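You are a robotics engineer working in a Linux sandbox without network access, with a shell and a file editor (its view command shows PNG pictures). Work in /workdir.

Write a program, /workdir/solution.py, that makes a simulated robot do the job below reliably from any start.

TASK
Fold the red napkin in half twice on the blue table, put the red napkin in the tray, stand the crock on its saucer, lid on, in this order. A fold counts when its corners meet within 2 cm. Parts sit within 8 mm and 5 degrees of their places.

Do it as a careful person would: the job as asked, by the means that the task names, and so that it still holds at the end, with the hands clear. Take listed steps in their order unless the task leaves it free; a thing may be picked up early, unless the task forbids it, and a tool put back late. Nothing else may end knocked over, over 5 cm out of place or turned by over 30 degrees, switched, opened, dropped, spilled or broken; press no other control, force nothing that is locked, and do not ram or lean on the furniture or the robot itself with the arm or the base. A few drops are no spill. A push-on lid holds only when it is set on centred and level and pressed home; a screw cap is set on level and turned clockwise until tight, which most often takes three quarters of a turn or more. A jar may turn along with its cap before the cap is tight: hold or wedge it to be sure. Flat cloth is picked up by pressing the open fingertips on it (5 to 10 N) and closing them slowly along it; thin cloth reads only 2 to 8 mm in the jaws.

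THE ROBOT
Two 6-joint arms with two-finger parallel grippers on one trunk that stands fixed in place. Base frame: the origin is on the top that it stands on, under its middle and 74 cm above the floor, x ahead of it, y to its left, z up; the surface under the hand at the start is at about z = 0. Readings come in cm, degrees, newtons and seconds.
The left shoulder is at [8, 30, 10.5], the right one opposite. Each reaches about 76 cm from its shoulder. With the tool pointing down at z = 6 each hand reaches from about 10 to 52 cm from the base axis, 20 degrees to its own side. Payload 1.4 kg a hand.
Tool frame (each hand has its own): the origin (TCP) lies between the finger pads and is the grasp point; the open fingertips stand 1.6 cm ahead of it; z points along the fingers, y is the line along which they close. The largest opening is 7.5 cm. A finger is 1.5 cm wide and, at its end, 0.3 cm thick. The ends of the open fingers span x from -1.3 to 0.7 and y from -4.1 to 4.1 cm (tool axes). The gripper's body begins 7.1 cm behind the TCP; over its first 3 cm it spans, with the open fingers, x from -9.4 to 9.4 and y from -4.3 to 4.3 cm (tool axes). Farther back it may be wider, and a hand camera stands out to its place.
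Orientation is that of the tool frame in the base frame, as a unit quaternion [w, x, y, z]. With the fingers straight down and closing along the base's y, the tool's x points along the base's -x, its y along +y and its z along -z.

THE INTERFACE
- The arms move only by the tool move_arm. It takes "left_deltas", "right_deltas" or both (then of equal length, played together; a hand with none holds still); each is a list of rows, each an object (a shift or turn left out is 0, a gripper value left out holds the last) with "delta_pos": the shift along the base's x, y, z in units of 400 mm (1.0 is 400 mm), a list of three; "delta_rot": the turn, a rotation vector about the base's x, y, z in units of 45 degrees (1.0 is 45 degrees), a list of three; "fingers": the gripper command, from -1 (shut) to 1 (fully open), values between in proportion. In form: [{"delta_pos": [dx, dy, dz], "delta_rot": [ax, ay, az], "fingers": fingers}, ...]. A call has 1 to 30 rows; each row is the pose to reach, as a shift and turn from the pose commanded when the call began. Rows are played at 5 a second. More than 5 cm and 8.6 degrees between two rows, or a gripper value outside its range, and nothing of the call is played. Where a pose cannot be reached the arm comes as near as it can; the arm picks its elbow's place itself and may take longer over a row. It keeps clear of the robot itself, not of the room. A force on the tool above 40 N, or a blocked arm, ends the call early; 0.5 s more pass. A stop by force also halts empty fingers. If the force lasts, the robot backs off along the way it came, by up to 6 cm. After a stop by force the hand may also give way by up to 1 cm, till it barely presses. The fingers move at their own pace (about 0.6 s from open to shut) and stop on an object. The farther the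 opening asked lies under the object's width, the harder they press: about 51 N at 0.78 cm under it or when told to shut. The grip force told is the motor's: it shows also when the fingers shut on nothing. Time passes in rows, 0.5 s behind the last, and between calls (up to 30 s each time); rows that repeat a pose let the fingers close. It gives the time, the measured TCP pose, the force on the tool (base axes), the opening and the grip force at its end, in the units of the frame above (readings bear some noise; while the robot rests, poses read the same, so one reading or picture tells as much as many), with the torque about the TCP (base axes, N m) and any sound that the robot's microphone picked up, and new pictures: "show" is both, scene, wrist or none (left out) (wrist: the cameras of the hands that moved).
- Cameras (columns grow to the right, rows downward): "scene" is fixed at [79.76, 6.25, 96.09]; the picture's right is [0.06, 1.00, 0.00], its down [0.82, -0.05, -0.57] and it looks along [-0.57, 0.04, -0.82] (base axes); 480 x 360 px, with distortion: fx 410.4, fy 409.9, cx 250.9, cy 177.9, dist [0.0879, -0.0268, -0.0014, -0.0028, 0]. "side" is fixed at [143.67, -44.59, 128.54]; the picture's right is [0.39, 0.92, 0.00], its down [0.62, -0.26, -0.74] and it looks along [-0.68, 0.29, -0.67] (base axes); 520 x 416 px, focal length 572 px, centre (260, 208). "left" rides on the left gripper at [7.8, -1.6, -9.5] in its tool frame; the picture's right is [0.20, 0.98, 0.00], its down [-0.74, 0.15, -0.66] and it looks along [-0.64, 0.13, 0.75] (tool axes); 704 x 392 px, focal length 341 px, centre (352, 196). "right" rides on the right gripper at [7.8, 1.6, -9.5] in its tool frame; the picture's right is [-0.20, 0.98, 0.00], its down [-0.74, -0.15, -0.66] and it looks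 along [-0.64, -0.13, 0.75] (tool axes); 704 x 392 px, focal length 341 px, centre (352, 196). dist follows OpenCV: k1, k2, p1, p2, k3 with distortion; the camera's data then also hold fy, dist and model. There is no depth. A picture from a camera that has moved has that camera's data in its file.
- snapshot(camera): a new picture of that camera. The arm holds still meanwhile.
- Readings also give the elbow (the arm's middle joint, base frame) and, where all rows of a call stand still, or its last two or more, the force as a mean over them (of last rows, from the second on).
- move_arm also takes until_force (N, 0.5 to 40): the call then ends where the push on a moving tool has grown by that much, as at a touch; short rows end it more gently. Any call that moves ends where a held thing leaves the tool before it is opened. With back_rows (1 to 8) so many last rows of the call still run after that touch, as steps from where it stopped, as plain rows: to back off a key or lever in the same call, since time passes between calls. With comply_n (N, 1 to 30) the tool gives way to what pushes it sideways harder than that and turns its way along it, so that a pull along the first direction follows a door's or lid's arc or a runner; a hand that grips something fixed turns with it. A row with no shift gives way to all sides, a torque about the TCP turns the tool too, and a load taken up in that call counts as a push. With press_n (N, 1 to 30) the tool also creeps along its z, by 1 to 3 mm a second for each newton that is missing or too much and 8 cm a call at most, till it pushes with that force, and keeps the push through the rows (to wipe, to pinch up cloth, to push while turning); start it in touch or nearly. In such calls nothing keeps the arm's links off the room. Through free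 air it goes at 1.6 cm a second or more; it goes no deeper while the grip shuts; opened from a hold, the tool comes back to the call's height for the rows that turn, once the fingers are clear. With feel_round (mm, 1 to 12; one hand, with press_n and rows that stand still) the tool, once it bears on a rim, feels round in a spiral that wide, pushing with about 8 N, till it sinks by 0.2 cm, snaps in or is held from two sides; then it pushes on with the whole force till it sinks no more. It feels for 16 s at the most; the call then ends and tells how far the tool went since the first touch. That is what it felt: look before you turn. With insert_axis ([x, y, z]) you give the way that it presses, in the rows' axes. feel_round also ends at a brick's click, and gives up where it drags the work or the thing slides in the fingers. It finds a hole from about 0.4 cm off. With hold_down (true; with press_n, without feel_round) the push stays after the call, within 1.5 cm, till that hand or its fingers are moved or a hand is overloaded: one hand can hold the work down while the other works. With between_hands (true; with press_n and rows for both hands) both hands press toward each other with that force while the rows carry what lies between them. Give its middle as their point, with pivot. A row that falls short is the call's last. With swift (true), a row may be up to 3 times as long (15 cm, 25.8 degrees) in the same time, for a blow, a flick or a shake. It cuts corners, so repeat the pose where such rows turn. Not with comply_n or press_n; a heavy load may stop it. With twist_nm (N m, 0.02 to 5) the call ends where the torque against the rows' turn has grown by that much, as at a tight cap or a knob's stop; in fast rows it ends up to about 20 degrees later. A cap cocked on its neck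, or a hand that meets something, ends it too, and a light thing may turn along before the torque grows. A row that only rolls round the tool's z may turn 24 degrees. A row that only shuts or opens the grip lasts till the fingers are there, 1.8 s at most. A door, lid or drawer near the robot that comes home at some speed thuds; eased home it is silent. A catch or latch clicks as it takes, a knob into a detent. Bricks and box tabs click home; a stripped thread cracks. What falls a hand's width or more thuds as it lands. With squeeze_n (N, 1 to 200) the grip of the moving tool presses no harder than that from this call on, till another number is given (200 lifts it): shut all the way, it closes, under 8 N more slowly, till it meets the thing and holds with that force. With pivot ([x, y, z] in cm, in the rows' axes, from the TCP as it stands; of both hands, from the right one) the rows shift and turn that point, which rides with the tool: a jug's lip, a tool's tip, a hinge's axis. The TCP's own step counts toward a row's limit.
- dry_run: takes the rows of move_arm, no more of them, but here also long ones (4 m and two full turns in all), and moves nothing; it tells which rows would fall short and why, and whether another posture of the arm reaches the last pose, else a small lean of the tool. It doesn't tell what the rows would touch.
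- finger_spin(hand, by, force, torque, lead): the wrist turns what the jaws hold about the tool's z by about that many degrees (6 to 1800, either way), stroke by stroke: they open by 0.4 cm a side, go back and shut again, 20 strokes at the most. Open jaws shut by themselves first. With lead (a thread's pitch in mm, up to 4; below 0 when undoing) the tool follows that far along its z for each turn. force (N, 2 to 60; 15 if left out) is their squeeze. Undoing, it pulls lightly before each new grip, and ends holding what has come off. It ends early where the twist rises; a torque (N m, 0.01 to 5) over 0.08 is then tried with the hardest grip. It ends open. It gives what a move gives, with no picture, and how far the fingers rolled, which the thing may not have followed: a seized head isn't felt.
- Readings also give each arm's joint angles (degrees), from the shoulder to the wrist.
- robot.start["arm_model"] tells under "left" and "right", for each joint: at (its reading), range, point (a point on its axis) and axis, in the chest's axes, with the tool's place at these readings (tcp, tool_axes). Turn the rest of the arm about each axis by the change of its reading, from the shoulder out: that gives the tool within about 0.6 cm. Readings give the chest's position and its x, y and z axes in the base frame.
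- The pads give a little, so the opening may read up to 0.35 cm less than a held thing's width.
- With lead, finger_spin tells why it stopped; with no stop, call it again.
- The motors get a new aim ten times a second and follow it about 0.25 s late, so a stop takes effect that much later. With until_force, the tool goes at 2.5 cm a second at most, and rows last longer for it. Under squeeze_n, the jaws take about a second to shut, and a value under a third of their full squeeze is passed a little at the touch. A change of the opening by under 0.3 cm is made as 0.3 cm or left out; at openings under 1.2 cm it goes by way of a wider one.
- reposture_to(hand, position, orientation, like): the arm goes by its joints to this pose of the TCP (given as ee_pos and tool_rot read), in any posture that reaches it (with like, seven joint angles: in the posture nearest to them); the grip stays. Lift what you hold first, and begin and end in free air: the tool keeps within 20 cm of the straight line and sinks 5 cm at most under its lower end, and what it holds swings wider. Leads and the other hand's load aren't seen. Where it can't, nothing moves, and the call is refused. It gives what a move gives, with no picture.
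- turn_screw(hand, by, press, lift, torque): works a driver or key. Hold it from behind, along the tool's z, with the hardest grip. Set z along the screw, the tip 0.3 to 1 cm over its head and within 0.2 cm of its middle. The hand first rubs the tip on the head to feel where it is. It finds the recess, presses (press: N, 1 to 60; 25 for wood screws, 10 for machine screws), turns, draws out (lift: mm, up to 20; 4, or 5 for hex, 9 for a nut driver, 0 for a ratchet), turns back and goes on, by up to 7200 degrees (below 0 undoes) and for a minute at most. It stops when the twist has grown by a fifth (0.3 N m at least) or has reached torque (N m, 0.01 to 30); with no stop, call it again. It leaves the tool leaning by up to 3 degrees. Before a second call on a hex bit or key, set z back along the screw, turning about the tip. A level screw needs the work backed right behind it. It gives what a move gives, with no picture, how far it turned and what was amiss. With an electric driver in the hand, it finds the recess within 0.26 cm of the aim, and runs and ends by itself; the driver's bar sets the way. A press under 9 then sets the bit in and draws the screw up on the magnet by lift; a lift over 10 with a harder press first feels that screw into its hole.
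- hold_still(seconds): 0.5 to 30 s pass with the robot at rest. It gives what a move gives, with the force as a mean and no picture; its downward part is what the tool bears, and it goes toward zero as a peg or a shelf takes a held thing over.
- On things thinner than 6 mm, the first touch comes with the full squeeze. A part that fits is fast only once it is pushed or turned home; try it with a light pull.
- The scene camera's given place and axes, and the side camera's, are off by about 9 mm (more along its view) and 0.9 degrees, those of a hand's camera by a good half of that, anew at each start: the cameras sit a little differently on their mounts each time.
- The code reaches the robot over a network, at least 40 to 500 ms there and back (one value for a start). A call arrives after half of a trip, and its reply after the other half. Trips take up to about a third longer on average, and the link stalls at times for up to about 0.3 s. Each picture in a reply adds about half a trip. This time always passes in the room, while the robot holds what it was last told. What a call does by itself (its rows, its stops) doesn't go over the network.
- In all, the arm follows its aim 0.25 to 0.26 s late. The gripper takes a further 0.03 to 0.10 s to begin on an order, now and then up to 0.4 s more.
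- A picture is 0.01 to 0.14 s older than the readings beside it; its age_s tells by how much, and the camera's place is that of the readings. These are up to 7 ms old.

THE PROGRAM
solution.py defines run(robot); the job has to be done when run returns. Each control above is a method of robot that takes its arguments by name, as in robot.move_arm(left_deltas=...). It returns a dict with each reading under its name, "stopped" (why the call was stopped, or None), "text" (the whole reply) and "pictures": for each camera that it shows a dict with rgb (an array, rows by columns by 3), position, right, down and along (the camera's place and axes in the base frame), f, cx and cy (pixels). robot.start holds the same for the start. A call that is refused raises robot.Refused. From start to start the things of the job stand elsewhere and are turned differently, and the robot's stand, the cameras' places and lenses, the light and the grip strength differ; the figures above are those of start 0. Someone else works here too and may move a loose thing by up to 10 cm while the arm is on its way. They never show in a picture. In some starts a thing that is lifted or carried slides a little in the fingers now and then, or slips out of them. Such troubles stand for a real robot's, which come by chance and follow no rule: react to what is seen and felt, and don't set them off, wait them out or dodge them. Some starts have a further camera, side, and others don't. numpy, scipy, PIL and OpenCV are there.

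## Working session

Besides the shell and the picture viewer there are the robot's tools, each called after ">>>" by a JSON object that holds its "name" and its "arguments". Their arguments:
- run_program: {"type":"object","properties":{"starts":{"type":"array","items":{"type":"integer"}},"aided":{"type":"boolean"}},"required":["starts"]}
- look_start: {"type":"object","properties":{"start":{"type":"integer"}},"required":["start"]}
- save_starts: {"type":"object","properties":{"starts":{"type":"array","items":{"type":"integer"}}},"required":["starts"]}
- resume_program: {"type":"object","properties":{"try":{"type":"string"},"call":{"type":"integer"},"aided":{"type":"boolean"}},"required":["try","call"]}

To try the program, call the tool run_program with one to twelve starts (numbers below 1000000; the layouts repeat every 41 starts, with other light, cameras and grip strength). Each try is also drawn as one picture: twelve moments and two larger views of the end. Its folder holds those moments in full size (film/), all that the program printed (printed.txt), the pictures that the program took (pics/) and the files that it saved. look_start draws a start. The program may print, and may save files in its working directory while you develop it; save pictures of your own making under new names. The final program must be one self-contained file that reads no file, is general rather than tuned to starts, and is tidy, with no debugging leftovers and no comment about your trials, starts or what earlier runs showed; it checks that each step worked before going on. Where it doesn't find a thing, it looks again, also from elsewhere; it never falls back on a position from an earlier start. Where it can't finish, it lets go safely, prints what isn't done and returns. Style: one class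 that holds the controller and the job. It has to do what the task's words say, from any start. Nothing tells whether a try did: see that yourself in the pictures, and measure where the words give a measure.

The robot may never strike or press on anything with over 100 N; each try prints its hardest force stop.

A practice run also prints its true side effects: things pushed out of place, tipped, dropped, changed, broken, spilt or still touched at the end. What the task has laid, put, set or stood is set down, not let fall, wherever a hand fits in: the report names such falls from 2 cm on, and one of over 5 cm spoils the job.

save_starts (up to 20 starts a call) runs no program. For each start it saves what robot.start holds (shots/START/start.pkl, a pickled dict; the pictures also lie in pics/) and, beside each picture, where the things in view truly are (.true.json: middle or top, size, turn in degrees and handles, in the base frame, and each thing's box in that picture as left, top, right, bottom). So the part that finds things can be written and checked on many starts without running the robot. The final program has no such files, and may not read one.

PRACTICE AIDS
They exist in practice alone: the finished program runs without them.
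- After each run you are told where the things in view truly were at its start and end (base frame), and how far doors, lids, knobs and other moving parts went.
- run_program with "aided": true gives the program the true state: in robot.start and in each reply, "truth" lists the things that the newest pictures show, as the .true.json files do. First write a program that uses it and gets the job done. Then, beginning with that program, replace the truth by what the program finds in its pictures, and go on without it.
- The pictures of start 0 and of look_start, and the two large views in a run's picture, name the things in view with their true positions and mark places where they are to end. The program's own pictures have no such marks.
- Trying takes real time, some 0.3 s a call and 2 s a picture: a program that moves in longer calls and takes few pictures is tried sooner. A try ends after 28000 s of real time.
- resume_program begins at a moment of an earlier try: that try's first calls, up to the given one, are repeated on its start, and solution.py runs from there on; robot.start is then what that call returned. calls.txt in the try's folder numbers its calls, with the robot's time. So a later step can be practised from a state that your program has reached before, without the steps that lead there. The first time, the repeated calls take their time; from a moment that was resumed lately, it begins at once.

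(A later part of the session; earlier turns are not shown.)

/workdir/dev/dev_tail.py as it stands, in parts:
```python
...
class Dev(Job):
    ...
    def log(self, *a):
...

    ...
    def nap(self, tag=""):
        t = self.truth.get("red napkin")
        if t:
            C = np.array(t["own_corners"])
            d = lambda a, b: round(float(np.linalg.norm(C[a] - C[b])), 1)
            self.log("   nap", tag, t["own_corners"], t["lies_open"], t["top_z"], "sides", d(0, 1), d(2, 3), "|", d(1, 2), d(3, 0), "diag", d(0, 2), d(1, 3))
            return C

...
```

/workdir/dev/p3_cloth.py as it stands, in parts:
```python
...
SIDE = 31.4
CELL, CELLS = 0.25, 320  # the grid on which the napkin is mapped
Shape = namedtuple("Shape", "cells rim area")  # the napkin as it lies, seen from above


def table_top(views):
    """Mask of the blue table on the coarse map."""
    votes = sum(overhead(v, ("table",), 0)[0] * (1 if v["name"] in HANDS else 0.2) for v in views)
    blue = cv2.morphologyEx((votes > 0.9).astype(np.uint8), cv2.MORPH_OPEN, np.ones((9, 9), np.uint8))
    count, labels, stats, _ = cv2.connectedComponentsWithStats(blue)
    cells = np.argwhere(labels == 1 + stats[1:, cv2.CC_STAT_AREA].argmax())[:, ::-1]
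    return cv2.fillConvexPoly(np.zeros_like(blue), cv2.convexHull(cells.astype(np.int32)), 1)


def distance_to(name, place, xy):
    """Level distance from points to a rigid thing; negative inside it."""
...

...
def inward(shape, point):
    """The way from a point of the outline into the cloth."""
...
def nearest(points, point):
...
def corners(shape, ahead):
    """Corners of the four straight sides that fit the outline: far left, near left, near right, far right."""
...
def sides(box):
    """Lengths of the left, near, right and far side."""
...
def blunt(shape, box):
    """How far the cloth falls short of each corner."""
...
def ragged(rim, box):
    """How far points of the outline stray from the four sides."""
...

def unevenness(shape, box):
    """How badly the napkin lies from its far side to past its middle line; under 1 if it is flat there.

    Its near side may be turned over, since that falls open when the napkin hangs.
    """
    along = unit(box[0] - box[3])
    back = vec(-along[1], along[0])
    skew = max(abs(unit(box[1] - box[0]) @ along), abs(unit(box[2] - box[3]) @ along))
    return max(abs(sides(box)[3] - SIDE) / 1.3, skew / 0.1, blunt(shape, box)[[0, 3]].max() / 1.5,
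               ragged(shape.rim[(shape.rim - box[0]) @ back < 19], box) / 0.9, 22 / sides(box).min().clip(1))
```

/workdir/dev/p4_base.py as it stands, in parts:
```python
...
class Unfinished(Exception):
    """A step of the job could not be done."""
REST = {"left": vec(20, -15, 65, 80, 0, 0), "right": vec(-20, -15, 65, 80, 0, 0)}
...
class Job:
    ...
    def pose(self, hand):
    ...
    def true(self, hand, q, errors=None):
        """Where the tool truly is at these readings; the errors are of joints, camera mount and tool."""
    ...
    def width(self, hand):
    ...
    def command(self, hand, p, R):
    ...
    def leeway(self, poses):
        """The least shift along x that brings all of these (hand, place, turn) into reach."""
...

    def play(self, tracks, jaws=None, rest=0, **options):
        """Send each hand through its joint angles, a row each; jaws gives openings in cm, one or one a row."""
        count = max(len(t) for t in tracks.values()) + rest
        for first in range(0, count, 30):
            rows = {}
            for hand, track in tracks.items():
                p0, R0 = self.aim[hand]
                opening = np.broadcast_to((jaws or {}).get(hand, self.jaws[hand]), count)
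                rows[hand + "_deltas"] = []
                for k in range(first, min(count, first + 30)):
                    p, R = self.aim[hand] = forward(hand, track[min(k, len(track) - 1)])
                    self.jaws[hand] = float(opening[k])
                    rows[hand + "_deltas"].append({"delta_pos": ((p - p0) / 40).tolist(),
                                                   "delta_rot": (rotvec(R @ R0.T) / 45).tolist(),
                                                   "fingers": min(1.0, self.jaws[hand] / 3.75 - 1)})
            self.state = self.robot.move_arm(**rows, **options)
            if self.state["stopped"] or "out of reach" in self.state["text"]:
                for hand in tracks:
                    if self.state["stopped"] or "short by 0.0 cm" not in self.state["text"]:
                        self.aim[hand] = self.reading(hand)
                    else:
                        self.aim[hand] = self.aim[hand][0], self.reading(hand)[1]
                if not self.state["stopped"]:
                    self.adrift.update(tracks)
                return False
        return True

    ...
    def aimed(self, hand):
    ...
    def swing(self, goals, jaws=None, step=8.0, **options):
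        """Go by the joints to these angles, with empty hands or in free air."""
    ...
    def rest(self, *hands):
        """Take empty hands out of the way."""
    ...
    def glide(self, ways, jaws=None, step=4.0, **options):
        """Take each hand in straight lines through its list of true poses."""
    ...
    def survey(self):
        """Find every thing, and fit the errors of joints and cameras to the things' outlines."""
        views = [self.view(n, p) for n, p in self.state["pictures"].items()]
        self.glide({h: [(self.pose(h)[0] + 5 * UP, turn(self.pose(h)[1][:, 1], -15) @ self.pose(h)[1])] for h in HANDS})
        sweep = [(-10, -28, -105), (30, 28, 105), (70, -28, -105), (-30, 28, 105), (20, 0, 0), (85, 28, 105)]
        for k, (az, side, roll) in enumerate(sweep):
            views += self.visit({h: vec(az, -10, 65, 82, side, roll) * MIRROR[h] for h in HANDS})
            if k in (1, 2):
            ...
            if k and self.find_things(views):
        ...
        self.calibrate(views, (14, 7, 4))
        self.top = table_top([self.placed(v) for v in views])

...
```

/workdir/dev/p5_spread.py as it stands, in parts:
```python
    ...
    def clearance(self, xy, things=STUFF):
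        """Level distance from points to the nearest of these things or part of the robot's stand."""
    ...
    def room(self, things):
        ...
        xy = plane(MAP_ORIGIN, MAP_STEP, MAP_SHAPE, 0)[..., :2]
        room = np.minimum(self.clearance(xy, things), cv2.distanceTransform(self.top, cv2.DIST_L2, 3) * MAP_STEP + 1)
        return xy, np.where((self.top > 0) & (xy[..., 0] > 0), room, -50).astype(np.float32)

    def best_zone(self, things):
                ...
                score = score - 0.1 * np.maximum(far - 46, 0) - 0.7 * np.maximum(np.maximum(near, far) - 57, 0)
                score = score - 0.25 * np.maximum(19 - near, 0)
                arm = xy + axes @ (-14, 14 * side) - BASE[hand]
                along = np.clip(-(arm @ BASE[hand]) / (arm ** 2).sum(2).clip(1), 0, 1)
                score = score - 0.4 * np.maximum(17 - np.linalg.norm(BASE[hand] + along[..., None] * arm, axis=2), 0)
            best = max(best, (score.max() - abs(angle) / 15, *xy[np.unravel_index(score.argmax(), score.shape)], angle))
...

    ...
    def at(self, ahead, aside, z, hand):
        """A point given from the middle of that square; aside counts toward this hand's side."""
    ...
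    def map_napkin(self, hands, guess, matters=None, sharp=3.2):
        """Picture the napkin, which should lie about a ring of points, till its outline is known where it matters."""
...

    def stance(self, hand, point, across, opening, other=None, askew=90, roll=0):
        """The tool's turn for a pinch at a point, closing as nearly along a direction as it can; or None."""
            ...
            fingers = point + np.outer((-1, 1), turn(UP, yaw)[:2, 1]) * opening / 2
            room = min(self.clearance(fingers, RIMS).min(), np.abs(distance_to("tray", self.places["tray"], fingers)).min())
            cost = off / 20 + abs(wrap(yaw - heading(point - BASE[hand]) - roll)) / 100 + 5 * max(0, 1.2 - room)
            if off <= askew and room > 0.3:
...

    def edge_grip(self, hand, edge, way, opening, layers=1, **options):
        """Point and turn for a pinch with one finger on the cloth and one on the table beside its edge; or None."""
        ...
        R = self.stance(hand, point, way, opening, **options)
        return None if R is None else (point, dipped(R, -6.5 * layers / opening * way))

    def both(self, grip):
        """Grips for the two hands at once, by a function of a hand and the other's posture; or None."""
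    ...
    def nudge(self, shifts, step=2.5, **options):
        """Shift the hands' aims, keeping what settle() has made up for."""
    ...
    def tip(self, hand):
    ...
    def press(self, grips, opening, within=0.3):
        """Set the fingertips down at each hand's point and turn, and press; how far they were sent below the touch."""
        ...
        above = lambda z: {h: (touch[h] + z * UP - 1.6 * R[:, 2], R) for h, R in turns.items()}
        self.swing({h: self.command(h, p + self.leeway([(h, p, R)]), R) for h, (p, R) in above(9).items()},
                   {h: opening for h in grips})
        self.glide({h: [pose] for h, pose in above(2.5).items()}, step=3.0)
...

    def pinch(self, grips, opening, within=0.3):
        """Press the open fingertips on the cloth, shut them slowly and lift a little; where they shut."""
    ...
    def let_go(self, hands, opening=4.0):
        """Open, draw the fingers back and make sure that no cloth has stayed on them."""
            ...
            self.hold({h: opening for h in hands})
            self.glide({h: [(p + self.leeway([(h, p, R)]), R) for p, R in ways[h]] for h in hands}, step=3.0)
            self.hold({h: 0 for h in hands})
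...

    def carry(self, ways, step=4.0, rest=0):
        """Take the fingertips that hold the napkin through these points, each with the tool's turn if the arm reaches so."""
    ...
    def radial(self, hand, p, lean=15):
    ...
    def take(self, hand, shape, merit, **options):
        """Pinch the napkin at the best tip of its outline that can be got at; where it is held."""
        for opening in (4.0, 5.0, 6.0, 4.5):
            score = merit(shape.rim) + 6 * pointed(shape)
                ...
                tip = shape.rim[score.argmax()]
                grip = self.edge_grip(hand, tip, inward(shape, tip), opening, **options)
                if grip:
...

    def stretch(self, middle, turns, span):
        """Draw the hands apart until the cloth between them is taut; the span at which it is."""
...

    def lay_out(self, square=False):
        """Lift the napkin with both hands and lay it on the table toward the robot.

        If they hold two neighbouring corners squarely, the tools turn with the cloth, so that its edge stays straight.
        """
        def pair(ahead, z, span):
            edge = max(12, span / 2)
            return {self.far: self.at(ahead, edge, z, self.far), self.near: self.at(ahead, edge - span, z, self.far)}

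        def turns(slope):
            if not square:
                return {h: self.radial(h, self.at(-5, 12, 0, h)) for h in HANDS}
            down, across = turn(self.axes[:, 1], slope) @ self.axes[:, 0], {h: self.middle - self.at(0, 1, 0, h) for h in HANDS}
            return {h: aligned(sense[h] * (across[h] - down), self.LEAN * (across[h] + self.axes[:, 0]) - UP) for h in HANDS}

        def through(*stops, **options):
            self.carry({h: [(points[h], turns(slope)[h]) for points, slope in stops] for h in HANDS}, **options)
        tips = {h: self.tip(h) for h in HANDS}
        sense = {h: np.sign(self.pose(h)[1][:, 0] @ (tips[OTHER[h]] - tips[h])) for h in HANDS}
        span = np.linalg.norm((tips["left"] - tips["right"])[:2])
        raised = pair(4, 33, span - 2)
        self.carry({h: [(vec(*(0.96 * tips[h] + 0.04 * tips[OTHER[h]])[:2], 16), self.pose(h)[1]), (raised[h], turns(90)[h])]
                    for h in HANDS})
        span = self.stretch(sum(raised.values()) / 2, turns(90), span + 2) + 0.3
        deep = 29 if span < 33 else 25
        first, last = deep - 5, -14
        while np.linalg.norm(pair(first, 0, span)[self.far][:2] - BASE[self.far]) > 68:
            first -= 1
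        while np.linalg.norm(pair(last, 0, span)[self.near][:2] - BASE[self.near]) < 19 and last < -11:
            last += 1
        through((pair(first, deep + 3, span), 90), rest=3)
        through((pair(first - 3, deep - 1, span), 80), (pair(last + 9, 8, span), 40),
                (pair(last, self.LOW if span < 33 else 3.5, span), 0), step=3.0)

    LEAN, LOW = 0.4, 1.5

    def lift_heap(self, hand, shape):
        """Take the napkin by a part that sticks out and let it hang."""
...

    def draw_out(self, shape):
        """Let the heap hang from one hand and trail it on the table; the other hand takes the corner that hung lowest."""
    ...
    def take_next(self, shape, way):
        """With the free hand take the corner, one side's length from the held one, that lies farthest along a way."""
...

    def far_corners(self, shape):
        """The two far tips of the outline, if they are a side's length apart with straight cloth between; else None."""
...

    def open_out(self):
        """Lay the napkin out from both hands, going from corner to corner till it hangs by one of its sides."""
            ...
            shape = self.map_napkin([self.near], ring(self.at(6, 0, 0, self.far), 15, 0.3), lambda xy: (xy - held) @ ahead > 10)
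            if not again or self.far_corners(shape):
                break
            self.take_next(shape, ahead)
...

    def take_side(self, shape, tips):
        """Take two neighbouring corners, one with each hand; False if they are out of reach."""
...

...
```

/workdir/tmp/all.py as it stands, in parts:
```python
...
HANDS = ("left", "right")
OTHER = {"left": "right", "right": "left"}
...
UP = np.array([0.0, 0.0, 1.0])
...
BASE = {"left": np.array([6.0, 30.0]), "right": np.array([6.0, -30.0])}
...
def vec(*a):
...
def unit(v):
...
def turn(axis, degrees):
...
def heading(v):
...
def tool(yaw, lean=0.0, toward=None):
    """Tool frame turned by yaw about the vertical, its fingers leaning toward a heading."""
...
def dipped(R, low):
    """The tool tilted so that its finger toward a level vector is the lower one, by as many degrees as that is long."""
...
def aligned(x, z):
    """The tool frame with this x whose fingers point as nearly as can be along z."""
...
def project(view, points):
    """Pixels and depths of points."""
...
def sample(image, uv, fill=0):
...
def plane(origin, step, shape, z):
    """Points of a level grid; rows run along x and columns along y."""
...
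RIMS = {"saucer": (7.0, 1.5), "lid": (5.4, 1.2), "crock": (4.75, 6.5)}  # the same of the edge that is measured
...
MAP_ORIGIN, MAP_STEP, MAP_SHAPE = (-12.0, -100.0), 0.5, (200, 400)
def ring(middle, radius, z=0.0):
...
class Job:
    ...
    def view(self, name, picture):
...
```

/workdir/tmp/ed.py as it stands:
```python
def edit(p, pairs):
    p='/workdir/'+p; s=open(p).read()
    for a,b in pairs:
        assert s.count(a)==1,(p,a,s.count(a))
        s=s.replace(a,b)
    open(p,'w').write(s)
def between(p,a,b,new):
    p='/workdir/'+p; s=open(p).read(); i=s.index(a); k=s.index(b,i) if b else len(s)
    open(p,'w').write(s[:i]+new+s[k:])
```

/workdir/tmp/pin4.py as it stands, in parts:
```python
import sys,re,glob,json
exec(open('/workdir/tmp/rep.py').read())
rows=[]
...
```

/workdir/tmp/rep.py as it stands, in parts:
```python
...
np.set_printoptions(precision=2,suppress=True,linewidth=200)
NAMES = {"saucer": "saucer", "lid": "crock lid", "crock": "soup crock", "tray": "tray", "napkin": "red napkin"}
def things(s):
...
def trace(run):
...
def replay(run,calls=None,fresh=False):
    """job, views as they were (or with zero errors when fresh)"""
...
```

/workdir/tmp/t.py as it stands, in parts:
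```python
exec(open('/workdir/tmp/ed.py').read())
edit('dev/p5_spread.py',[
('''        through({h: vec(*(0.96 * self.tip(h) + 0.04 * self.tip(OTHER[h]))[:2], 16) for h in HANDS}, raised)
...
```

```bash
cd /workdir; sed -n 40,80p runs/016_start0/log.txt | cut -c1-230; rm -f tmp/m.png; python3 tmp/pic.py 3 1 016_start0:127,128,129,130,139,140,141,142,143,144,145
```

```text
[101 168s]  let_go {'left': '[25.7, 25.3, 2.4]', 'right': '[25.6, -4.0, 2.7]'}
[101 168s]     nap held [[25.4, -4.6, 3.5], [54.7, -4.8, 0.1], [54.4, 25.7, 0.4], [25.7, 25.4, 2.5]] 0.95 3.5 sides 29.5 28.8 | 30.5 30.0 diag 42.1 41.9
[109 177s]  map area 967 box [[53.8, 26.9], [23.4, 26.9], [22.8, -4.4], [54.5, -4.4]] sides [30.36 31.26 31.73 31.26] blunt [1.02 0.86 0.61 0.28] ragged 0.54 uneven 0.72
[109 177s]     nap  [[23.7, -4.7, 0.1], [54.7, -4.8, 0.1], [54.4, 25.7, 0.5], [24.2, 25.7, 0.9]] 0.98 0.9 sides 31.0 30.2 | 30.5 30.4 diag 43.2 43.1
[109 177s]  EARS map c2 z0.5 e1.3 b1.0 | c3 z0.9 e1.4 b0.9 | c0 z0.1 e1.0 b0.6 | c1 z0.1 e0.5 b0.3 | 0.98
[109 177s] < spread shape967
[109 177s] variant 0.5 15 drag
[109 177s] > smooth [[53.8, 26.9], [23.4, 26.9], [22.8, -4.4], [54.5, -4.4]] (0 3)
[117 190s] > smooth [[53.8, 26.9], [23.4, 26.9], [22.8, -4.4], [54.5, -4.4]] (1 2)
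[130 208s] map area 947 box [[50.6, 28.4], [20.4, 25.7], [23.2, -5.7], [53.9, -2.0]] sides [30.32 31.51 30.94 30.53] blunt [0.73 1.29 0.87 0.17] ragged 0.51 uneven 0.73
[130 208s]    nap  [[23.9, -5.8, 0.1], [54.6, -2.8, 0.1], [51.3, 27.5, 0.3], [21.5, 23.8, 1.0]] 0.97 1.0 sides 30.8 30.0 | 30.5 29.7 diag 43.1 42.5
[130 208s] EARS smoothed c2 z0.3 e1.1 b0.7 | c3 z1.0 e2.2 b1.3 | c0 z0.1 e0.7 b0.9 | c1 z0.1 e1.1 b0.2 | 0.97
[130 208s] > fold_once [[50.6, 28.4], [20.4, 25.7], [23.2, -5.7], [53.9, -2.0]]
[138 230s]  pinch right [38.2, -2.3] at [38.27 -2.17  0.19] op 6.5 y [-1.0, -0.1, 0.0] z [0.0, 0.0, -1.0] w 0.2 corner 0 at 10.5
[138 230s]  pinch left [35.2, 25.4] at [35.16 25.44 -0.01] op 6.5 y [1.0, 0.1, 0.0] z [0.0, 0.0, -1.0] w 0.17 corner 3 at 11.1
[140 232s]     nap carry {l:[34.7, 25.3, 18.2] r:[38.5, -2.1, 17.7]} w [0.17, 0.2] lean [8, 16] [[40.5, -4.1, 6.3], [40.1, -4.5, 4.0], [34.4, 25.4, 2.9], [32.5, 24.7, 6.9]] 0.11 19.8 sides 2.4 4.5 | 30.5 29.9 diag 30.3 30.3
[142 235s]     nap carry {l:[52.6, 24.3, 17.8] r:[52.4, -3.4, 17.7]} w [0.17, 0.2] lean [19, 33] [[54.8, -5.5, 6.2], [54.5, -6.2, 4.6], [52.6, 24.2, 2.9], [50.6, 23.9, 6.6]] 0.11 19.6 sides 1.8 4.2 | 30.5 29.7 diag 30.0 30.4
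[144 238s]     nap carry {l:[33.5, 24.3, 1.3] r:[33.6, -3.5, 1.1]} w [0.17, 0.2] lean [15, 15] [[44.4, -6.0, 0.1], [47.6, -6.6, 0.1], [48.8, 24.5, 0.3], [43.7, 23.2, 0.1]] 0.51 2.8 sides 3.3 5.3 | 31.1 29.2 diag 30.8 30.1
[144 238s]  let_go {'left': '[33.5, 24.3, 1.3]', 'right': '[33.6, -3.5, 1.1]'}
[144 238s]     nap held [[44.4, -6.0, 0.1], [47.6, -6.6, 0.1], [48.8, 24.5, 0.3], [43.7, 23.2, 0.1]] 0.51 2.8 sides 3.3 5.3 | 31.1 29.2 diag 30.8 30.1
[156 258s]  map area 534 box [[48.9, 25.0], [31.4, 26.1], [31.1, -5.6], [47.6, -6.2]] sides [17.51 31.72 16.49 31.21] blunt [0.46 0.72 0.18 0.36] ragged 0.36 uneven 1.33
[156 258s]     nap  [[44.4, -6.0, 0.1], [47.7, -6.6, 0.1], [48.8, 24.4, 0.3], [43.7, 23.2, 0.1]] 0.55 1.4 sides 3.4 5.2 | 31.0 29.2 diag 30.7 30.1
[156 258s]  neat False
[156 258s] < fold_once [[48.9, 25.0], [31.4, 26.1], [31.1, -5.6], [47.6, -6.2]]
[156 258s] FOLD1 (5.2, 31.0)
[156 258s] > fold_again [[48.9, 25.0], [31.4, 26.1], [31.1, -5.6], [47.6, -6.2]]
[163 278s]  pinch left [40.1, 24.1] at [40.07 23.86 -0.05] op 6.0 y [0.0, 1.0, -0.0] z [-0.0, -0.0, -1.0] w 0.35 corner 3 at 4.3
[166 280s]  map area 473 box [[48.4, 27.6], [31.1, 27.6], [31.1, -3.9], [47.5, -4.4]] sides [17.32 31.56 16.44 32.  ] blunt [3.92 4.05 0.57 0.24] ragged 4.44 uneven 4.94
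[166 280s]     nap  [[44.6, -4.2, 0.1], [48.0, -4.4, 0.1], [46.8, 25.5, 4.5], [43.5, 23.9, 2.6]] 0.52 4.5 sides 3.4 4.1 | 30.2 28.2 diag 30.1 28.8
[169 287s]     nap carry {l:[39.0, -0.4, 2.2]} w [0.35] lean [8] [[44.5, -4.4, 0.1], [47.9, -4.7, 0.1], [45.9, 0.2, 6.5], [42.9, -0.4, 3.8]] 0.27 6.5 sides 3.4 4.1 | 8.3 5.7 diag 8.0 7.6
[171 289s]  let_go {'left': '[39.7, -1.0, 1.8]'}
[171 289s]     nap held [[44.5, -4.4, 0.1], [47.9, -4.8, 0.1], [46.4, -0.2, 6.4], [43.5, -1.0, 3.5]] 0.26 6.4 sides 3.4 4.2 | 7.9 4.9 diag 7.8 6.7
[177 296s]  map area 270 box [[48.4, 10.6], [31.4, 10.6], [31.4, -5.5], [48.4, -5.1]] sides [17.   16.1  17.   15.73] blunt [0.4  0.4  0.26 0.71] ragged 0.38 uneven 12.06
[177 296s]     nap  [[44.5, -4.4, 0.1], [47.9, -4.8, 0.1], [48.2, -4.7, 0.3], [44.4, -1.9, 1.2]] 0.27 2.0 sides 3.4 4.8 | 0.4 2.7 diag 3.7 4.7
[177 296s]  neat False
[177 296s] < fold_again [[48.4, -5.1], [48.4, 10.6], [31.4, 10.6], [31.4, -5.5]]
[177 296s] FOLD2 (2.7, 4.8)
[177 296s] > to_tray [[48.4, -5.1], [48.4, 10.6], [31.4, 10.6], [31.4, -5.5]]
[180 300s]  locate tray left [37.7  44.82  0.27  0.46] err [-0.3  -0.18] foot [0.0, 2.2] tilt 0
[186 310s]  pinch left [39.9, 9.1] at [39.87  9.48  0.12] op 6.0 y [0.0, 1.0, -0.1] z [-0.0, -0.1, -1.0] w 0.85 corner 3 at 10.4
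[188 315s]     nap carry {l:[37.7, 48.6, 2.6]} w [0.85] lean [15] [[44.3, 35.3, 0.7], [47.6, 35.2, 0.7], [47.7, 35.6, 0.7], [43.5, 39.2, 1.9]] 0.27 4.4 sides 3.3 5.7 | 0.4 4.2 diag 3.4 5.9
```

View /workdir/tmp/m.png

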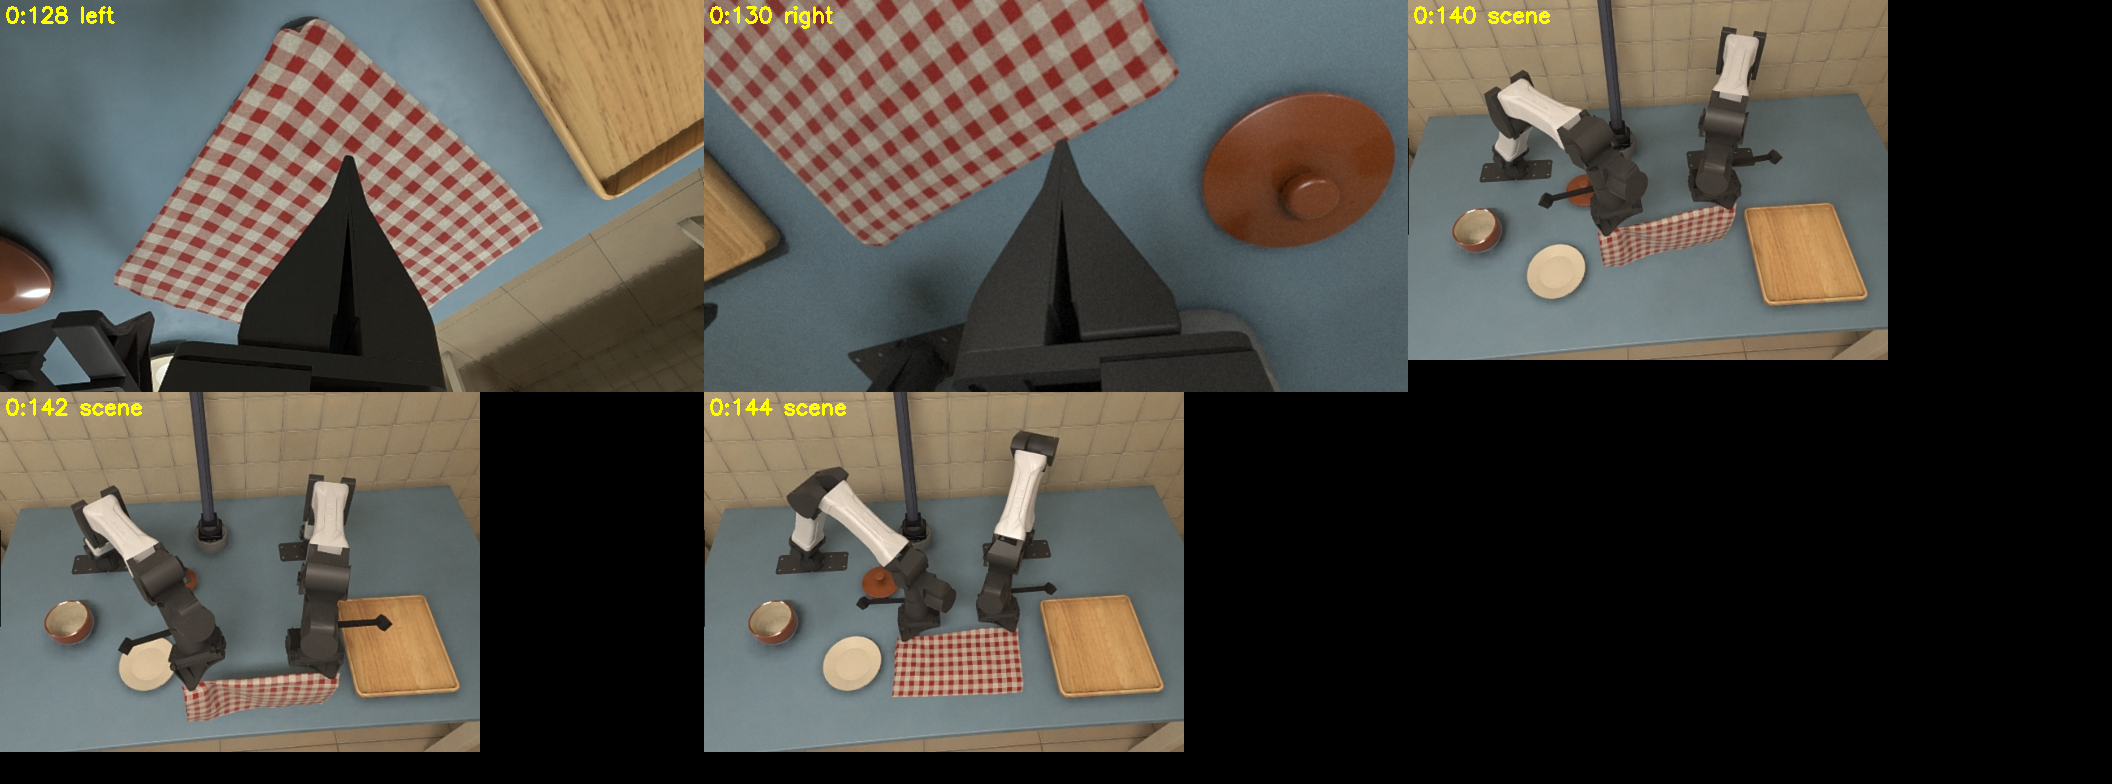

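```bash
cd /workdir; python3 - <<'E'
import glob,re,json,numpy as np
for f in sorted(glob.glob('runs/*/log.txt')):
    last=''
    for l in open(f):
        if '>' in l[:24]: last=l.strip()[:60]
        m=re.search(r'moved (\D+) (\[.*?\]) (\[.*?\])',l)
        if m:
            a,b=np.array(json.loads(m[2])),np.array(json.loads(m[3]))
            if np.linalg.norm(a-b)>1.5 and not(('crock' in m[1]) and ('move' in last or 'stack' in last)): print(f[5:-8],l.strip()[:110],'|',last)
E
cat > tmp/trk.py <<'E'
exec(open('/workdir/tmp/rep.py').read())
def tracked(before, after, p, z):
    def patch(view, half):
        return sample(view["is"]["red"].astype(np.float32), project(view, plane(p - half, 0.1, (20 * half + 1,) * 2, z))[0])
    fit = cv2.matchTemplate(patch(after, 10), patch(before, 5), cv2.TM_CCOEFF_NORMED)
    return 0.1 * np.array(np.unravel_index(fit.argmax(), fit.shape)) - 5, fit.max()
for run in sorted(glob.glob('/workdir/runs/016_*')):
    run=run.split('/')[-1]; T=[t for t in trace(run) if t[0]=='view' and t[2]=='scene']; pairs=[]
    for a,b in zip(T,T[1:]):
        A,B=(np.array(t[7]['red napkin']['own_corners']) for t in (a,b)); d=np.linalg.norm(A-B,axis=1)
        ks=[k for k in range(4) if d[k]<4 and A[k,2]<.5 and B[k,2]<.5]
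        if ks and a[7]['red napkin']['lies_open']>.45 and d[ks].max()>.4: pairs.append((a[1],b[1],A,B,ks))
    if not pairs: continue
    j,V=replay(run,{c for p in pairs for c in p[:2]}); V={v['call']:v for v in V if v['name']=='scene'}
    for a,b,A,B,ks in pairs[:3]:
        print(run[9:],a,b,*[f"| {np.round((B-A)[k,:2],1)} {np.round(tracked(V[a],V[b],A[k,:2],.3)[0],1)} {tracked(V[a],V[b],A[k,:2],.3)[1]:.2f}" for k in ks])
E
python3 tmp/trk.py
```

```text
015_start173 [129 196s]      moved crock lid [12.5, -11.4, 2.0] [10.5, -6.6, 2.0] tilt 0 | [126 190s]  > draw_out shape395
016_start480 [315 436s]     moved saucer [39.2, 17.8, 0.8] [38.8, 17.5, 2.5] tilt 23 | [310 429s]  > take_side shape750 {l:[36.0, 14.0] r:[47.0, -1
0 107 126 | [ 0.2 -1.1] [-0.1 -0.8] 0.92 | [-0.1  2. ] [-0.3  1.9] 0.94
0 150 166 | [0.2 1.8] [0.2 2. ] 0.94 | [0.3 2.2] [0.2 2.1] 0.98
128 135 151 | [0.8 0.1] [0.9 0.4] 0.67 | [1.1 1.3] [1.5 0.9] 0.93
128 151 163 | [0.9 0. ] [ 0.7 -0.1] 0.76 | [1.1 0.6] [1.1 0.7] 0.98
128 163 176 | [ 0.7 -0.1] [ 0.7 -0.1] 0.78
173 93 106 | [ 1.8 -0.2] [ 1.7 -1. ] 0.92 | [ 1.2 -0.4] [ 1.5 -1.1] 0.75 | [ 0.7 -2.3] [ 1.5 -1.3] 0.79
173 163 186 | [-2.   1.1] [-2.  1.] 0.96 | [-2.1  1.3] [-2.1  3.7] 0.85 | [-2.   0.9] [-2.2  1. ] 0.95
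173 186 203 | [-1.3  1.6] [-0.9  1.2] 0.92 | [ 3.  -0.1] [ 2.9 -0.1] 0.90 | [1.8 1.5] [1.6 1.3] 0.90
216 111 132 | [-2.1 -0.6] [-2.1 -0.6] 0.97
259 112 130 | [ 1.  -1.3] [ 1.6 -0.8] 0.90
259 155 174 | [-2.  -0.2] [-2.1 -0.4] 0.95
259 197 213 | [0.  1.7] [-0.1  1.6] 0.97 | [-0.1  1.4] [-0.1  1.6] 0.97 | [-0.3 -0.7] [-0.1 -2.7] 0.66
309 93 99 | [-0.5 -0.1] [-0.4  0. ] 0.96
329 39 58 | [-0.6  2.4] [ 4.5 -4.4] 0.24
329 81 96 | [ 1. -1.] [ 1.5 -0.5] 0.86
329 145 153 | [-0.1 -0.6] [4.9 0.3] 0.73 | [0.1 0. ] [0. 0.] 0.99
375 118 138 | [ 0.4 -0.6] [-2.6 -0.1] 0.91 | [ 0.9 -1.5] [ 4.6 -2.9] 0.69
375 138 151 | [1.3 0.8] [1.2 0.7] 0.89 | [-0.8 -0.6] [-1.4  0.9] 0.69
375 151 167 | [2.9 1.3] [2.4 1.2] 0.84 | [-0.3 -1.5] [-0.4 -0.2] 0.82
429 37 55 | [ 0.3 -0.9] [-1.3  4. ] 0.60
429 80 96 | [ 1.2 -1.1] [ 2.  -0.7] 0.72 | [ 0.8 -1.7] [ 1.9 -1.4] 0.85
429 96 109 | [0.2 0.1] [0.1 0.1] 0.97 | [-0.7 -0.2] [0.4 0. ] 0.87
43 109 128 | [-2. -1.] [-2.   3.9] 0.83 | [-3.1  0.3] [-3.1  0.2] 0.97
43 128 145 | [2.9 0.1] [2.7 2.5] 0.69
43 174 195 | [-0.8  2.3] [-0.9  2.2] 0.94 | [-2.7  0. ] [-2.7  0.4] 0.72 | [-2.7  2.3] [-2.6  2.1] 0.92
480 144 160 | [1.6 0. ] [ 1.9 -2. ] 0.49 | [2.  0.2] [ 2.4 -0.3] 0.97
480 160 173 | [0.2 0.1] [0.3 0.1] 0.88 | [-0.2 -0.5] [-1.7 -0.2] 0.86 | [ 0.7 -0.1] [0.6 0. ] 0.97
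480 173 187 | [1.  1.3] [3.1 1.1] 0.73 | [ 0.1 -0.6] [-0.4  0.2] 0.91 | [2.2 0.9] [2. 1.] 0.97
85 178 193 | [-0.1  2. ] [0.  2.2] 0.98 | [-2.1  1.8] [-0.4 -4.9] 0.87
```

```bash
cd /workdir; grep -n "zone\|place err\|moved" runs/016_start480/log.txt | cut -c1-200; awk -F'[][ ]' '$2>=300 && $2<=318' runs/016_start480/log.txt | cut -c1-250; grep -n -B6 -A3 "moved crock lid" runs/015_start173/log.txt | cut -c1-220
```

```text
2:[21 21s] place err saucer [-0.1  0.2] lid [0.02 0.2 ] crock [-0.07  0.2 ] tray [-0.14  0.22] yaw 0.012208327274577241
3:[21 21s] zone [34.  -9.5  0. ] 0.0 right ()
128:[315 436s]     moved saucer [39.2, 17.8, 0.8] [38.8, 17.5, 2.5] tilt 23
129:[316 438s]     moved saucer [38.8, 17.5, 2.5] [39.7, 18.2, 1.6] tilt 10
130:[317 440s]     moved saucer [39.7, 18.2, 1.6] [39.9, 18.3, 0.8] tilt 0
[300 417s]   map area 741 box [[35.8, 15.0], [13.3, 2.3], [19.4, -25.2], [48.7, -13.8]] sides [25.83 28.12 31.42 31.51] blunt [0.75 7.2  0.97 1.64] ragged 6.36 uneven 2.67
[300 417s]      nap  [[20.3, -25.3, 0.1], [47.1, -12.7, 0.8], [36.2, 12.4, 0.1], [29.1, 0.3, 1.2]] 0.73 2.7 sides 29.6 14.1 | 27.4 27.1 diag 40.9 22.2
[300 417s]   let_go {'left': '[23.6, 5.8, 1.9]'}
[300 417s]      nap held [[20.3, -25.3, 0.1], [47.1, -12.7, 0.8], [36.2, 12.4, 0.1], [29.1, 0.3, 1.2]] 0.73 2.7 sides 29.6 14.1 | 27.4 27.1 diag 40.9 22.2
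[310 429s]  map area 750 box [[35.7, 15.0], [15.9, 6.5], [19.2, -25.9], [48.4, -13.1]] sides [21.54 32.52 31.86 30.87] blunt [1.06 5.05 1.37 1.45] ragged 4.63 uneven 5.38
[310 429s]     nap  [[20.3, -25.3, 0.1], [47.1, -12.7, 0.8], [36.2, 12.4, 0.1], [29.1, 0.3, 1.3]] 0.74 1.9 sides 29.6 14.1 | 27.4 27.1 diag 40.9 22.2
[310 429s]  EARS map c2 z0.1 e2.7 b1.1 | c3 z1.3 e14.5 b5.1 | c0 z0.1 e1.2 b1.4 | c1 z0.8 e1.4 b1.4 | 0.74
[310 429s]  > take_side shape750 {l:[36.0, 14.0] r:[47.0, -12.8]}
[310 429s]  < take_side False
[315 436s]     moved saucer [39.2, 17.8, 0.8] [38.8, 17.5, 2.5] tilt 23
[316 438s]     moved saucer [38.8, 17.5, 2.5] [39.7, 18.2, 1.6] tilt 10
[317 440s]     moved saucer [39.7, 18.2, 1.6] [39.9, 18.3, 0.8] tilt 0
[317 441s]  pinch left [33.7, 13.3] at [33.78 12.61  0.02] op 4.0 y [-0.7, 0.7, -0.0] z [0.0, -0.0, -1.0] w 0.15 corner 2 at 2.8
36-[118 182s]      nap  [[21.9, -18.2, 2.2], [24.5, 0.4, 0.1], [23.5, 20.2, 0.1], [39.4, 1.9, 0.3]] 0.36 5.4 sides 18.9 24.2 | 19.8 26.7 diag 38.5 15.0
37-[118 182s]   let_go {'right': '[24.6, -15.5, 3.7]'}
38-[118 182s]      nap held [[21.9, -18.2, 2.2], [24.5, 0.4, 0.1], [23.5, 20.2, 0.1], [39.4, 1.9, 0.3]] 0.36 5.4 sides 18.9 24.2 | 19.8 26.7 diag 38.5 15.0
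39-[126 190s]  map area 395 box [[42.4, 22.6], [19.1, 21.4], [21.3, -19.2], [35.0, -18.6]] sides [23.37 40.75 13.63 41.86] blunt [16.94  2.89  1.19  9.7 ] ragged 9.30 uneven 11.29
40-[126 190s]     nap  [[21.7, -18.1, 0.1], [24.4, 0.5, 0.1], [23.5, 20.3, 0.6], [39.4, 1.9, 0.3]] 0.38 4.2 sides 18.8 24.3 | 19.8 26.7 diag 38.4 15.1
41-[126 190s]  > draw_out shape395
42:[129 196s]      moved crock lid [12.5, -11.4, 2.0] [10.5, -6.6, 2.0] tilt 0
43-[134 209s]   pinch left [23.2, -12.2] at [ 23.18 -12.47   0.55] op 4.0 y [-0.1, 1.0, 0.0] z [0.0, 0.0, -1.0] w 0.16 corner 0 at 6.8
44-[142 224s]   map area 273 box [[38.8, 20.4], [24.7, 17.6], [34.3, -7.8], [44.0, -1.0]] sides [14.41 27.13 11.84 21.99] blunt [3.37 1.3  1.82 0.72] ragged 4.51 uneven 7.24
45-[142 224s]      nap  [[32.0, 17.5, 3.1], [40.2, 8.6, 0.1], [33.9, -6.2, 0.1], [30.0, 4.7, 0.1]] 0.25 10.6 sides 12.5 11.6 | 16.1 13.3 diag 24.0 10.9
```

```bash
cd /workdir; cat > tmp/e1.py <<'E'
exec(open('/workdir/tmp/ed.py').read())
edit('dev/p3_cloth.py', [
('''def table_top(views):
    """Mask of the blue table on the coarse map."""''','''def table_top(views):
    """The coarse map of how far each point lies inside the blue table's edge."""'''),
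('''    return cv2.fillConvexPoly(np.zeros_like(blue), cv2.convexHull(cells.astype(np.int32)), 1)
''','''    top = cv2.fillConvexPoly(np.zeros_like(blue), cv2.convexHull(cells.astype(np.int32)), 1)
    return cv2.distanceTransform(top, cv2.DIST_L2, 3) * MAP_STEP - 1
'''),
])
between('dev/p3_cloth.py','def unevenness(',None,'''def diagonal(box, k):
    """The way from a corner into the cloth."""
    return unit(unit(box[k - 1] - box[k]) + unit(box[(k + 1) % 4] - box[k]))


def drift(before, after, point):
    """How well the pattern round a point is found again in a later picture, and how far it has shifted."""
    def patch(view, half):
        return sample(view["is"]["red"].astype(np.float32), project(view, plane(point - half, 0.1, (20 * half + 1,) * 2, 0.3))[0])
    fit = cv2.matchTemplate(patch(after, 10), patch(before, 5), cv2.TM_CCOEFF_NORMED)
    return fit.max(), 0.1 * np.array(np.unravel_index(fit.argmax(), fit.shape)) - 5
''')
edit('dev/p4_base.py', [
("self.top = table_top(","self.inside = table_top("),
('''    def play(self, tracks''','''    def within_reach(self, hand, p, R):
        """This pose of an empty hand, shifted along x as far as need be, or else with the tool upright."""
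        try:
            return p + self.leeway([(hand, p, R)]), R
        except Unfinished:
            R = tool(heading(p[:2] - BASE[hand]))
            return p + self.leeway([(hand, p, R)]), R

    def play(self, tracks'''),
])
edit('dev/p5_spread.py', [
('''        room = np.minimum(self.clearance(xy, things), cv2.distanceTransform(self.top, cv2.DIST_L2, 3) * MAP_STEP + 1)
        return xy, np.where((self.top > 0) & (xy[..., 0] > 0), room, -50).astype(np.float32)
''','''        room = np.minimum(self.clearance(xy, things), self.inside + 1.5)
        return xy, np.where((self.inside > -1) & (xy[..., 0] > 0), room, -50).astype(np.float32)

    def margin(self, xy):
        """How far the outermost of these points lies inside the table's edge."""
        return sample(self.inside, (np.reshape(xy, (-1, 2)) - MAP_ORIGIN)[:, ::-1] / MAP_STEP + 0.5, -1).min()
'''),
("np.maximum(19 - near, 0)","np.maximum(18 - near, 0)"),
("np.maximum(17 - np.linalg.norm(BASE","np.maximum(16 - np.linalg.norm(BASE"),
("other=None, askew=90, roll=0):","other=None, askew=90, roll=0, overhang=-0.3):"),
('''            room = min(self.clearance(fingers, RIMS).min(), np.abs(distance_to("tray", self.places["tray"], fingers)).min())
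''','''            room = min(self.clearance(fingers, RIMS).min() - 1, self.margin(fingers) + overhang,
                       np.abs(distance_to("tray", self.places["tray"], fingers)).min() - 0.4)
'''),
("5 * max(0, 1.2 - room)","3 * max(0, 1.0 - room)"),
('''        return None if R is None else (point, dipped(R, -6.5 * layers / opening * way))
''','''        return None if R is None else (point, dipped(R, -6.5 * (layers + 2 * math.hypot(*R[:2, 2])) / opening * way))
'''),
('''        self.swing({h: self.command(h, p + self.leeway([(h, p, R)]), R) for h, (p, R) in above(9).items()},
                   {h: opening for h in grips})''','''        self.swing({h: self.command(h, *self.within_reach(h, *pose)) for h, pose in above(9).items()}, {h: opening for h in grips})'''),
('''            self.glide({h: [(p + self.leeway([(h, p, R)]), R) for p, R in ways[h]] for h in hands}, step=3.0)''',
 '''            self.glide({h: [self.within_reach(h, *pose) for pose in ways[h]] for h in hands}, step=3.0)'''),
('''        for opening in (4.0, 5.0, 6.0, 4.5):''','''        for opening, layers in ((4.0, 1), (5.0, 1.8), (6.0, 2.5), (4.5, 0.7)):'''),
("inward(shape, tip), opening, **options)","inward(shape, tip), opening, layers, **options)"),
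])
between('dev/p5_spread.py','    def lay_out(','    def lift_heap(','''    def lay_out(self, square=False):
        """Lift the napkin with both hands and lay it on the table toward the robot.

        If they hold two neighbouring corners squarely, the tools turn with the cloth, so that its edge stays straight.
        """
        def pair(ahead, z, span):
            edge = max(12, span / 2)
            return {self.far: self.at(ahead, edge, z, self.far), self.near: self.at(ahead, edge - span, z, self.far)}

        def turns(slope):
            if not square:
                return {h: self.radial(h, self.at(-5, 12, 0, h)) for h in HANDS}
            down, across = turn(self.axes[:, 1], slope) @ self.axes[:, 0], {h: self.middle - self.at(0, 1, 0, h) for h in HANDS}
            return {h: aligned(sense[h] * (across[h] - down), -UP) for h in HANDS}

        def through(*stops, **options):
            self.carry({h: [(pair(ahead, z, span)[h], turns(slope)[h]) for ahead, z, slope in stops] for h in HANDS}, **options)
        tips = {h: self.tip(h) for h in HANDS}
        sense = {h: np.sign(self.pose(h)[1][:, 0] @ (tips[OTHER[h]] - tips[h])) for h in HANDS}
        span = np.linalg.norm((tips["left"] - tips["right"])[:2])
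        raised = pair(4, 33, span - 2)
        self.carry({h: [(vec(*(0.96 * tips[h] + 0.04 * tips[OTHER[h]])[:2], 16), self.pose(h)[1]), (raised[h], turns(90)[h])]
                    for h in HANDS})
        span = self.stretch(sum(raised.values()) / 2, turns(90), span + 2) + 0.3
        deep, low = (29, 1.5) if span < 33 else (25, 3.5)
        first, last = deep - 5, -13.5
        while np.linalg.norm(pair(first, 0, span)[self.far][:2] - BASE[self.far]) > 71:
            first -= 1
        last += max(0, self.leeway([(h, p + 1.6 * UP, turns(0)[h]) for h, p in pair(last, low, span).items()])[0])
        through((first, deep + 3, 90), rest=3)
        # Unless it is to stay, the far side is drawn in further, to where it is easily pinched.
        rise = 0 if square else 2 * max(0, last + deep - 11)
        through((first - 3, deep - 1, 80), (last + 9, 8 + rise / 2, 40), (last, low + rise, 0), (last, low, 0), step=3.0)

''')
between('dev/p5_spread.py','    def far_corners(','    def open_out(','''    def side_corners(self, shape, ks):
        """The tips of the outline at two corners, if they are a side's length apart with straight cloth between; else None."""
        box = corners(shape, self.axes[:, 0])
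        a, b = box[list(ks)]
        along = unit(a - b)
        edge = shape.rim[np.abs((shape.rim - a) @ (-along[1], along[0])) < 8]
        if abs(np.linalg.norm(a - b) - SIDE) < 2.5 and blunt(shape, (a, b)).max() < 2.8 and ragged(edge, box) < 2 and shape.area > 550:
            return {"left": nearest(shape.rim, a), "right": nearest(shape.rim, b)}
        return None

''')
edit('dev/p5_spread.py', [("self.far_corners(shape):\n                break","self.side_corners(shape, FAR):\n                break")])
between('dev/p5_spread.py','    def take_side(',None,'''    def side_grips(self, shape, tips):
        """Grips on two neighbouring corners, rolled so that the tools can turn with the cloth; or None."""
        return self.both(lambda h, other: self.edge_grip(h, tips[h], inward(shape, tips[h]), 4.0, other=other, askew=50, roll=self.roll(h)))

    def roll(self, hand):
        return math.copysign(90, (self.at(0, 14, 0, hand)[:2] - BASE[hand]) @ self.axes[:2, 1])

    def take_side(self, grips):
        """Take two neighbouring corners, one with each hand."""
        self.pinch(grips, 4.0)
        for hand in [h for h in HANDS if self.width(h) <= 0.11]:
            self.let_go([hand])
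            point = grips[hand][0]
            shape = self.map_napkin([hand], ring(point, 8, 0.3), lambda xy: np.linalg.norm(xy - point, axis=1) < 9)
            self.take(hand, shape, lambda rim: -np.linalg.norm(rim - point, axis=1), roll=self.roll(hand))

    def stroke(self, grips, ways):
        """One finger of each hand holds the cloth down while the other slides out against a way."""
        self.rest(*[h for h in HANDS if h not in grips])
        depth = self.press(grips, 1.3)
        widths = np.linspace(1.3, 7.0, 6)[1:]
        tracks = {}
        for hand in grips:
            p, R = self.true(hand, self.aimed(hand))
            out = -R[:, 1] * np.sign(R[:2, 1] @ ways[hand]) * (1, 1, 0)
            tracks[hand] = [self.command(hand, p + (w / 2 - 0.3) * out, R) for w in widths]
        self.play(tracks, {h: widths for h in grips})
        self.nudge({h: (6 + depth[h]) * UP for h in grips})

    def smooth(self, box, ks):
        """Stroke these corners flat, two at once if the hands reach."""
        def grip(hand, k, other):
            way = diagonal(box, k)
            R = self.stance(hand, box[k] + 1.2 * way, way, 6.0, other, askew=20, overhang=9)
            return None if R is None or self.margin(box[k] + 4 * way) < 0.8 else (box[k] + 4.2 * way, dipped(R, 1.8 * way))
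        grips = len(ks) == 2 and self.both(lambda h, other: grip(h, ks[HANDS.index(h)], other))
        if grips:
            return self.stroke(grips, {h: diagonal(box, k) for h, k in zip(HANDS, ks)})
        for k in ks:
            for hand in sorted(HANDS, key=lambda h: abs(np.linalg.norm(box[k] - BASE[h]) - 36)):
                found = grip(hand, k, REST[OTHER[hand]])
                if found:
                    self.stroke({hand: found}, {hand: diagonal(box, k)})
                    break

    def lies_ready(self, shape, box):
        """Whether the napkin lies flat, with its far corners on the table and in reach."""
        reach = max(np.linalg.norm(box[k] - BASE[h]) for h, k in zip(HANDS, FAR))
        return np.abs(sides(box) - SIDE).max() < 1.5 and blunt(shape, box).max() < 2.2 and ragged(shape.rim, box) < 1.5 \\
            and self.margin([box[k] + 2.5 * diagonal(box, k) for k in FAR]) > 0 and reach < 66

    def spread(self):
        """Lay the napkin out flat; its corners then, and grips on the near two."""
        guess, order, strokes = ring(self.places["napkin"], 11, 0.3), [FAR, NEAR], 0
        for _ in range(16):
            shape = self.map_napkin(HANDS, guess)
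            box, guess = corners(shape, self.axes[:, 0]), ring(self.middle, 19, 0.3)
            tips = {ks: self.side_corners(shape, ks) for ks in order}
            grips = {ks: tips[ks] and self.side_grips(shape, tips[ks]) for ks in order}
            if grips[NEAR] and self.lies_ready(shape, box):
                curled = [k for k in FAR if blunt(shape, box)[k] > (0.6, 0.95, 9)[strokes]]
                if not curled:
                    return box, grips[NEAR]
                self.smooth(box, curled)
                strokes += 1
                continue
            strokes = 0
            if any(grips.values()):
                order.sort(key=lambda ks: not grips[ks])
                self.take_side(grips[order[0]])
                self.lay_out(square=True)
                self.let_go(HANDS, 3.0)
                order.reverse()
                continue
            if shape.area > 650:
                across = unit((self.at(0, -1, 0, self.far) - self.middle)[:2])
                self.rest(self.near)
                self.take(self.far, shape, lambda rim: rim @ (0.5 * self.axes[:2, 0] - across))
                self.take_next(shape, across)
            else:
                self.draw_out(shape)
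            self.open_out()
            order = [FAR, NEAR]
        raise Unfinished("the napkin would not lie flat")
''')
edit('dev/p3_cloth.py', [('''Shape = namedtuple(''','''FAR, NEAR = (0, 3), (1, 2)  # the left and the right corner of a side
Shape = namedtuple(''')])
E
python3 tmp/e1.py
```

```text
(no output)
```

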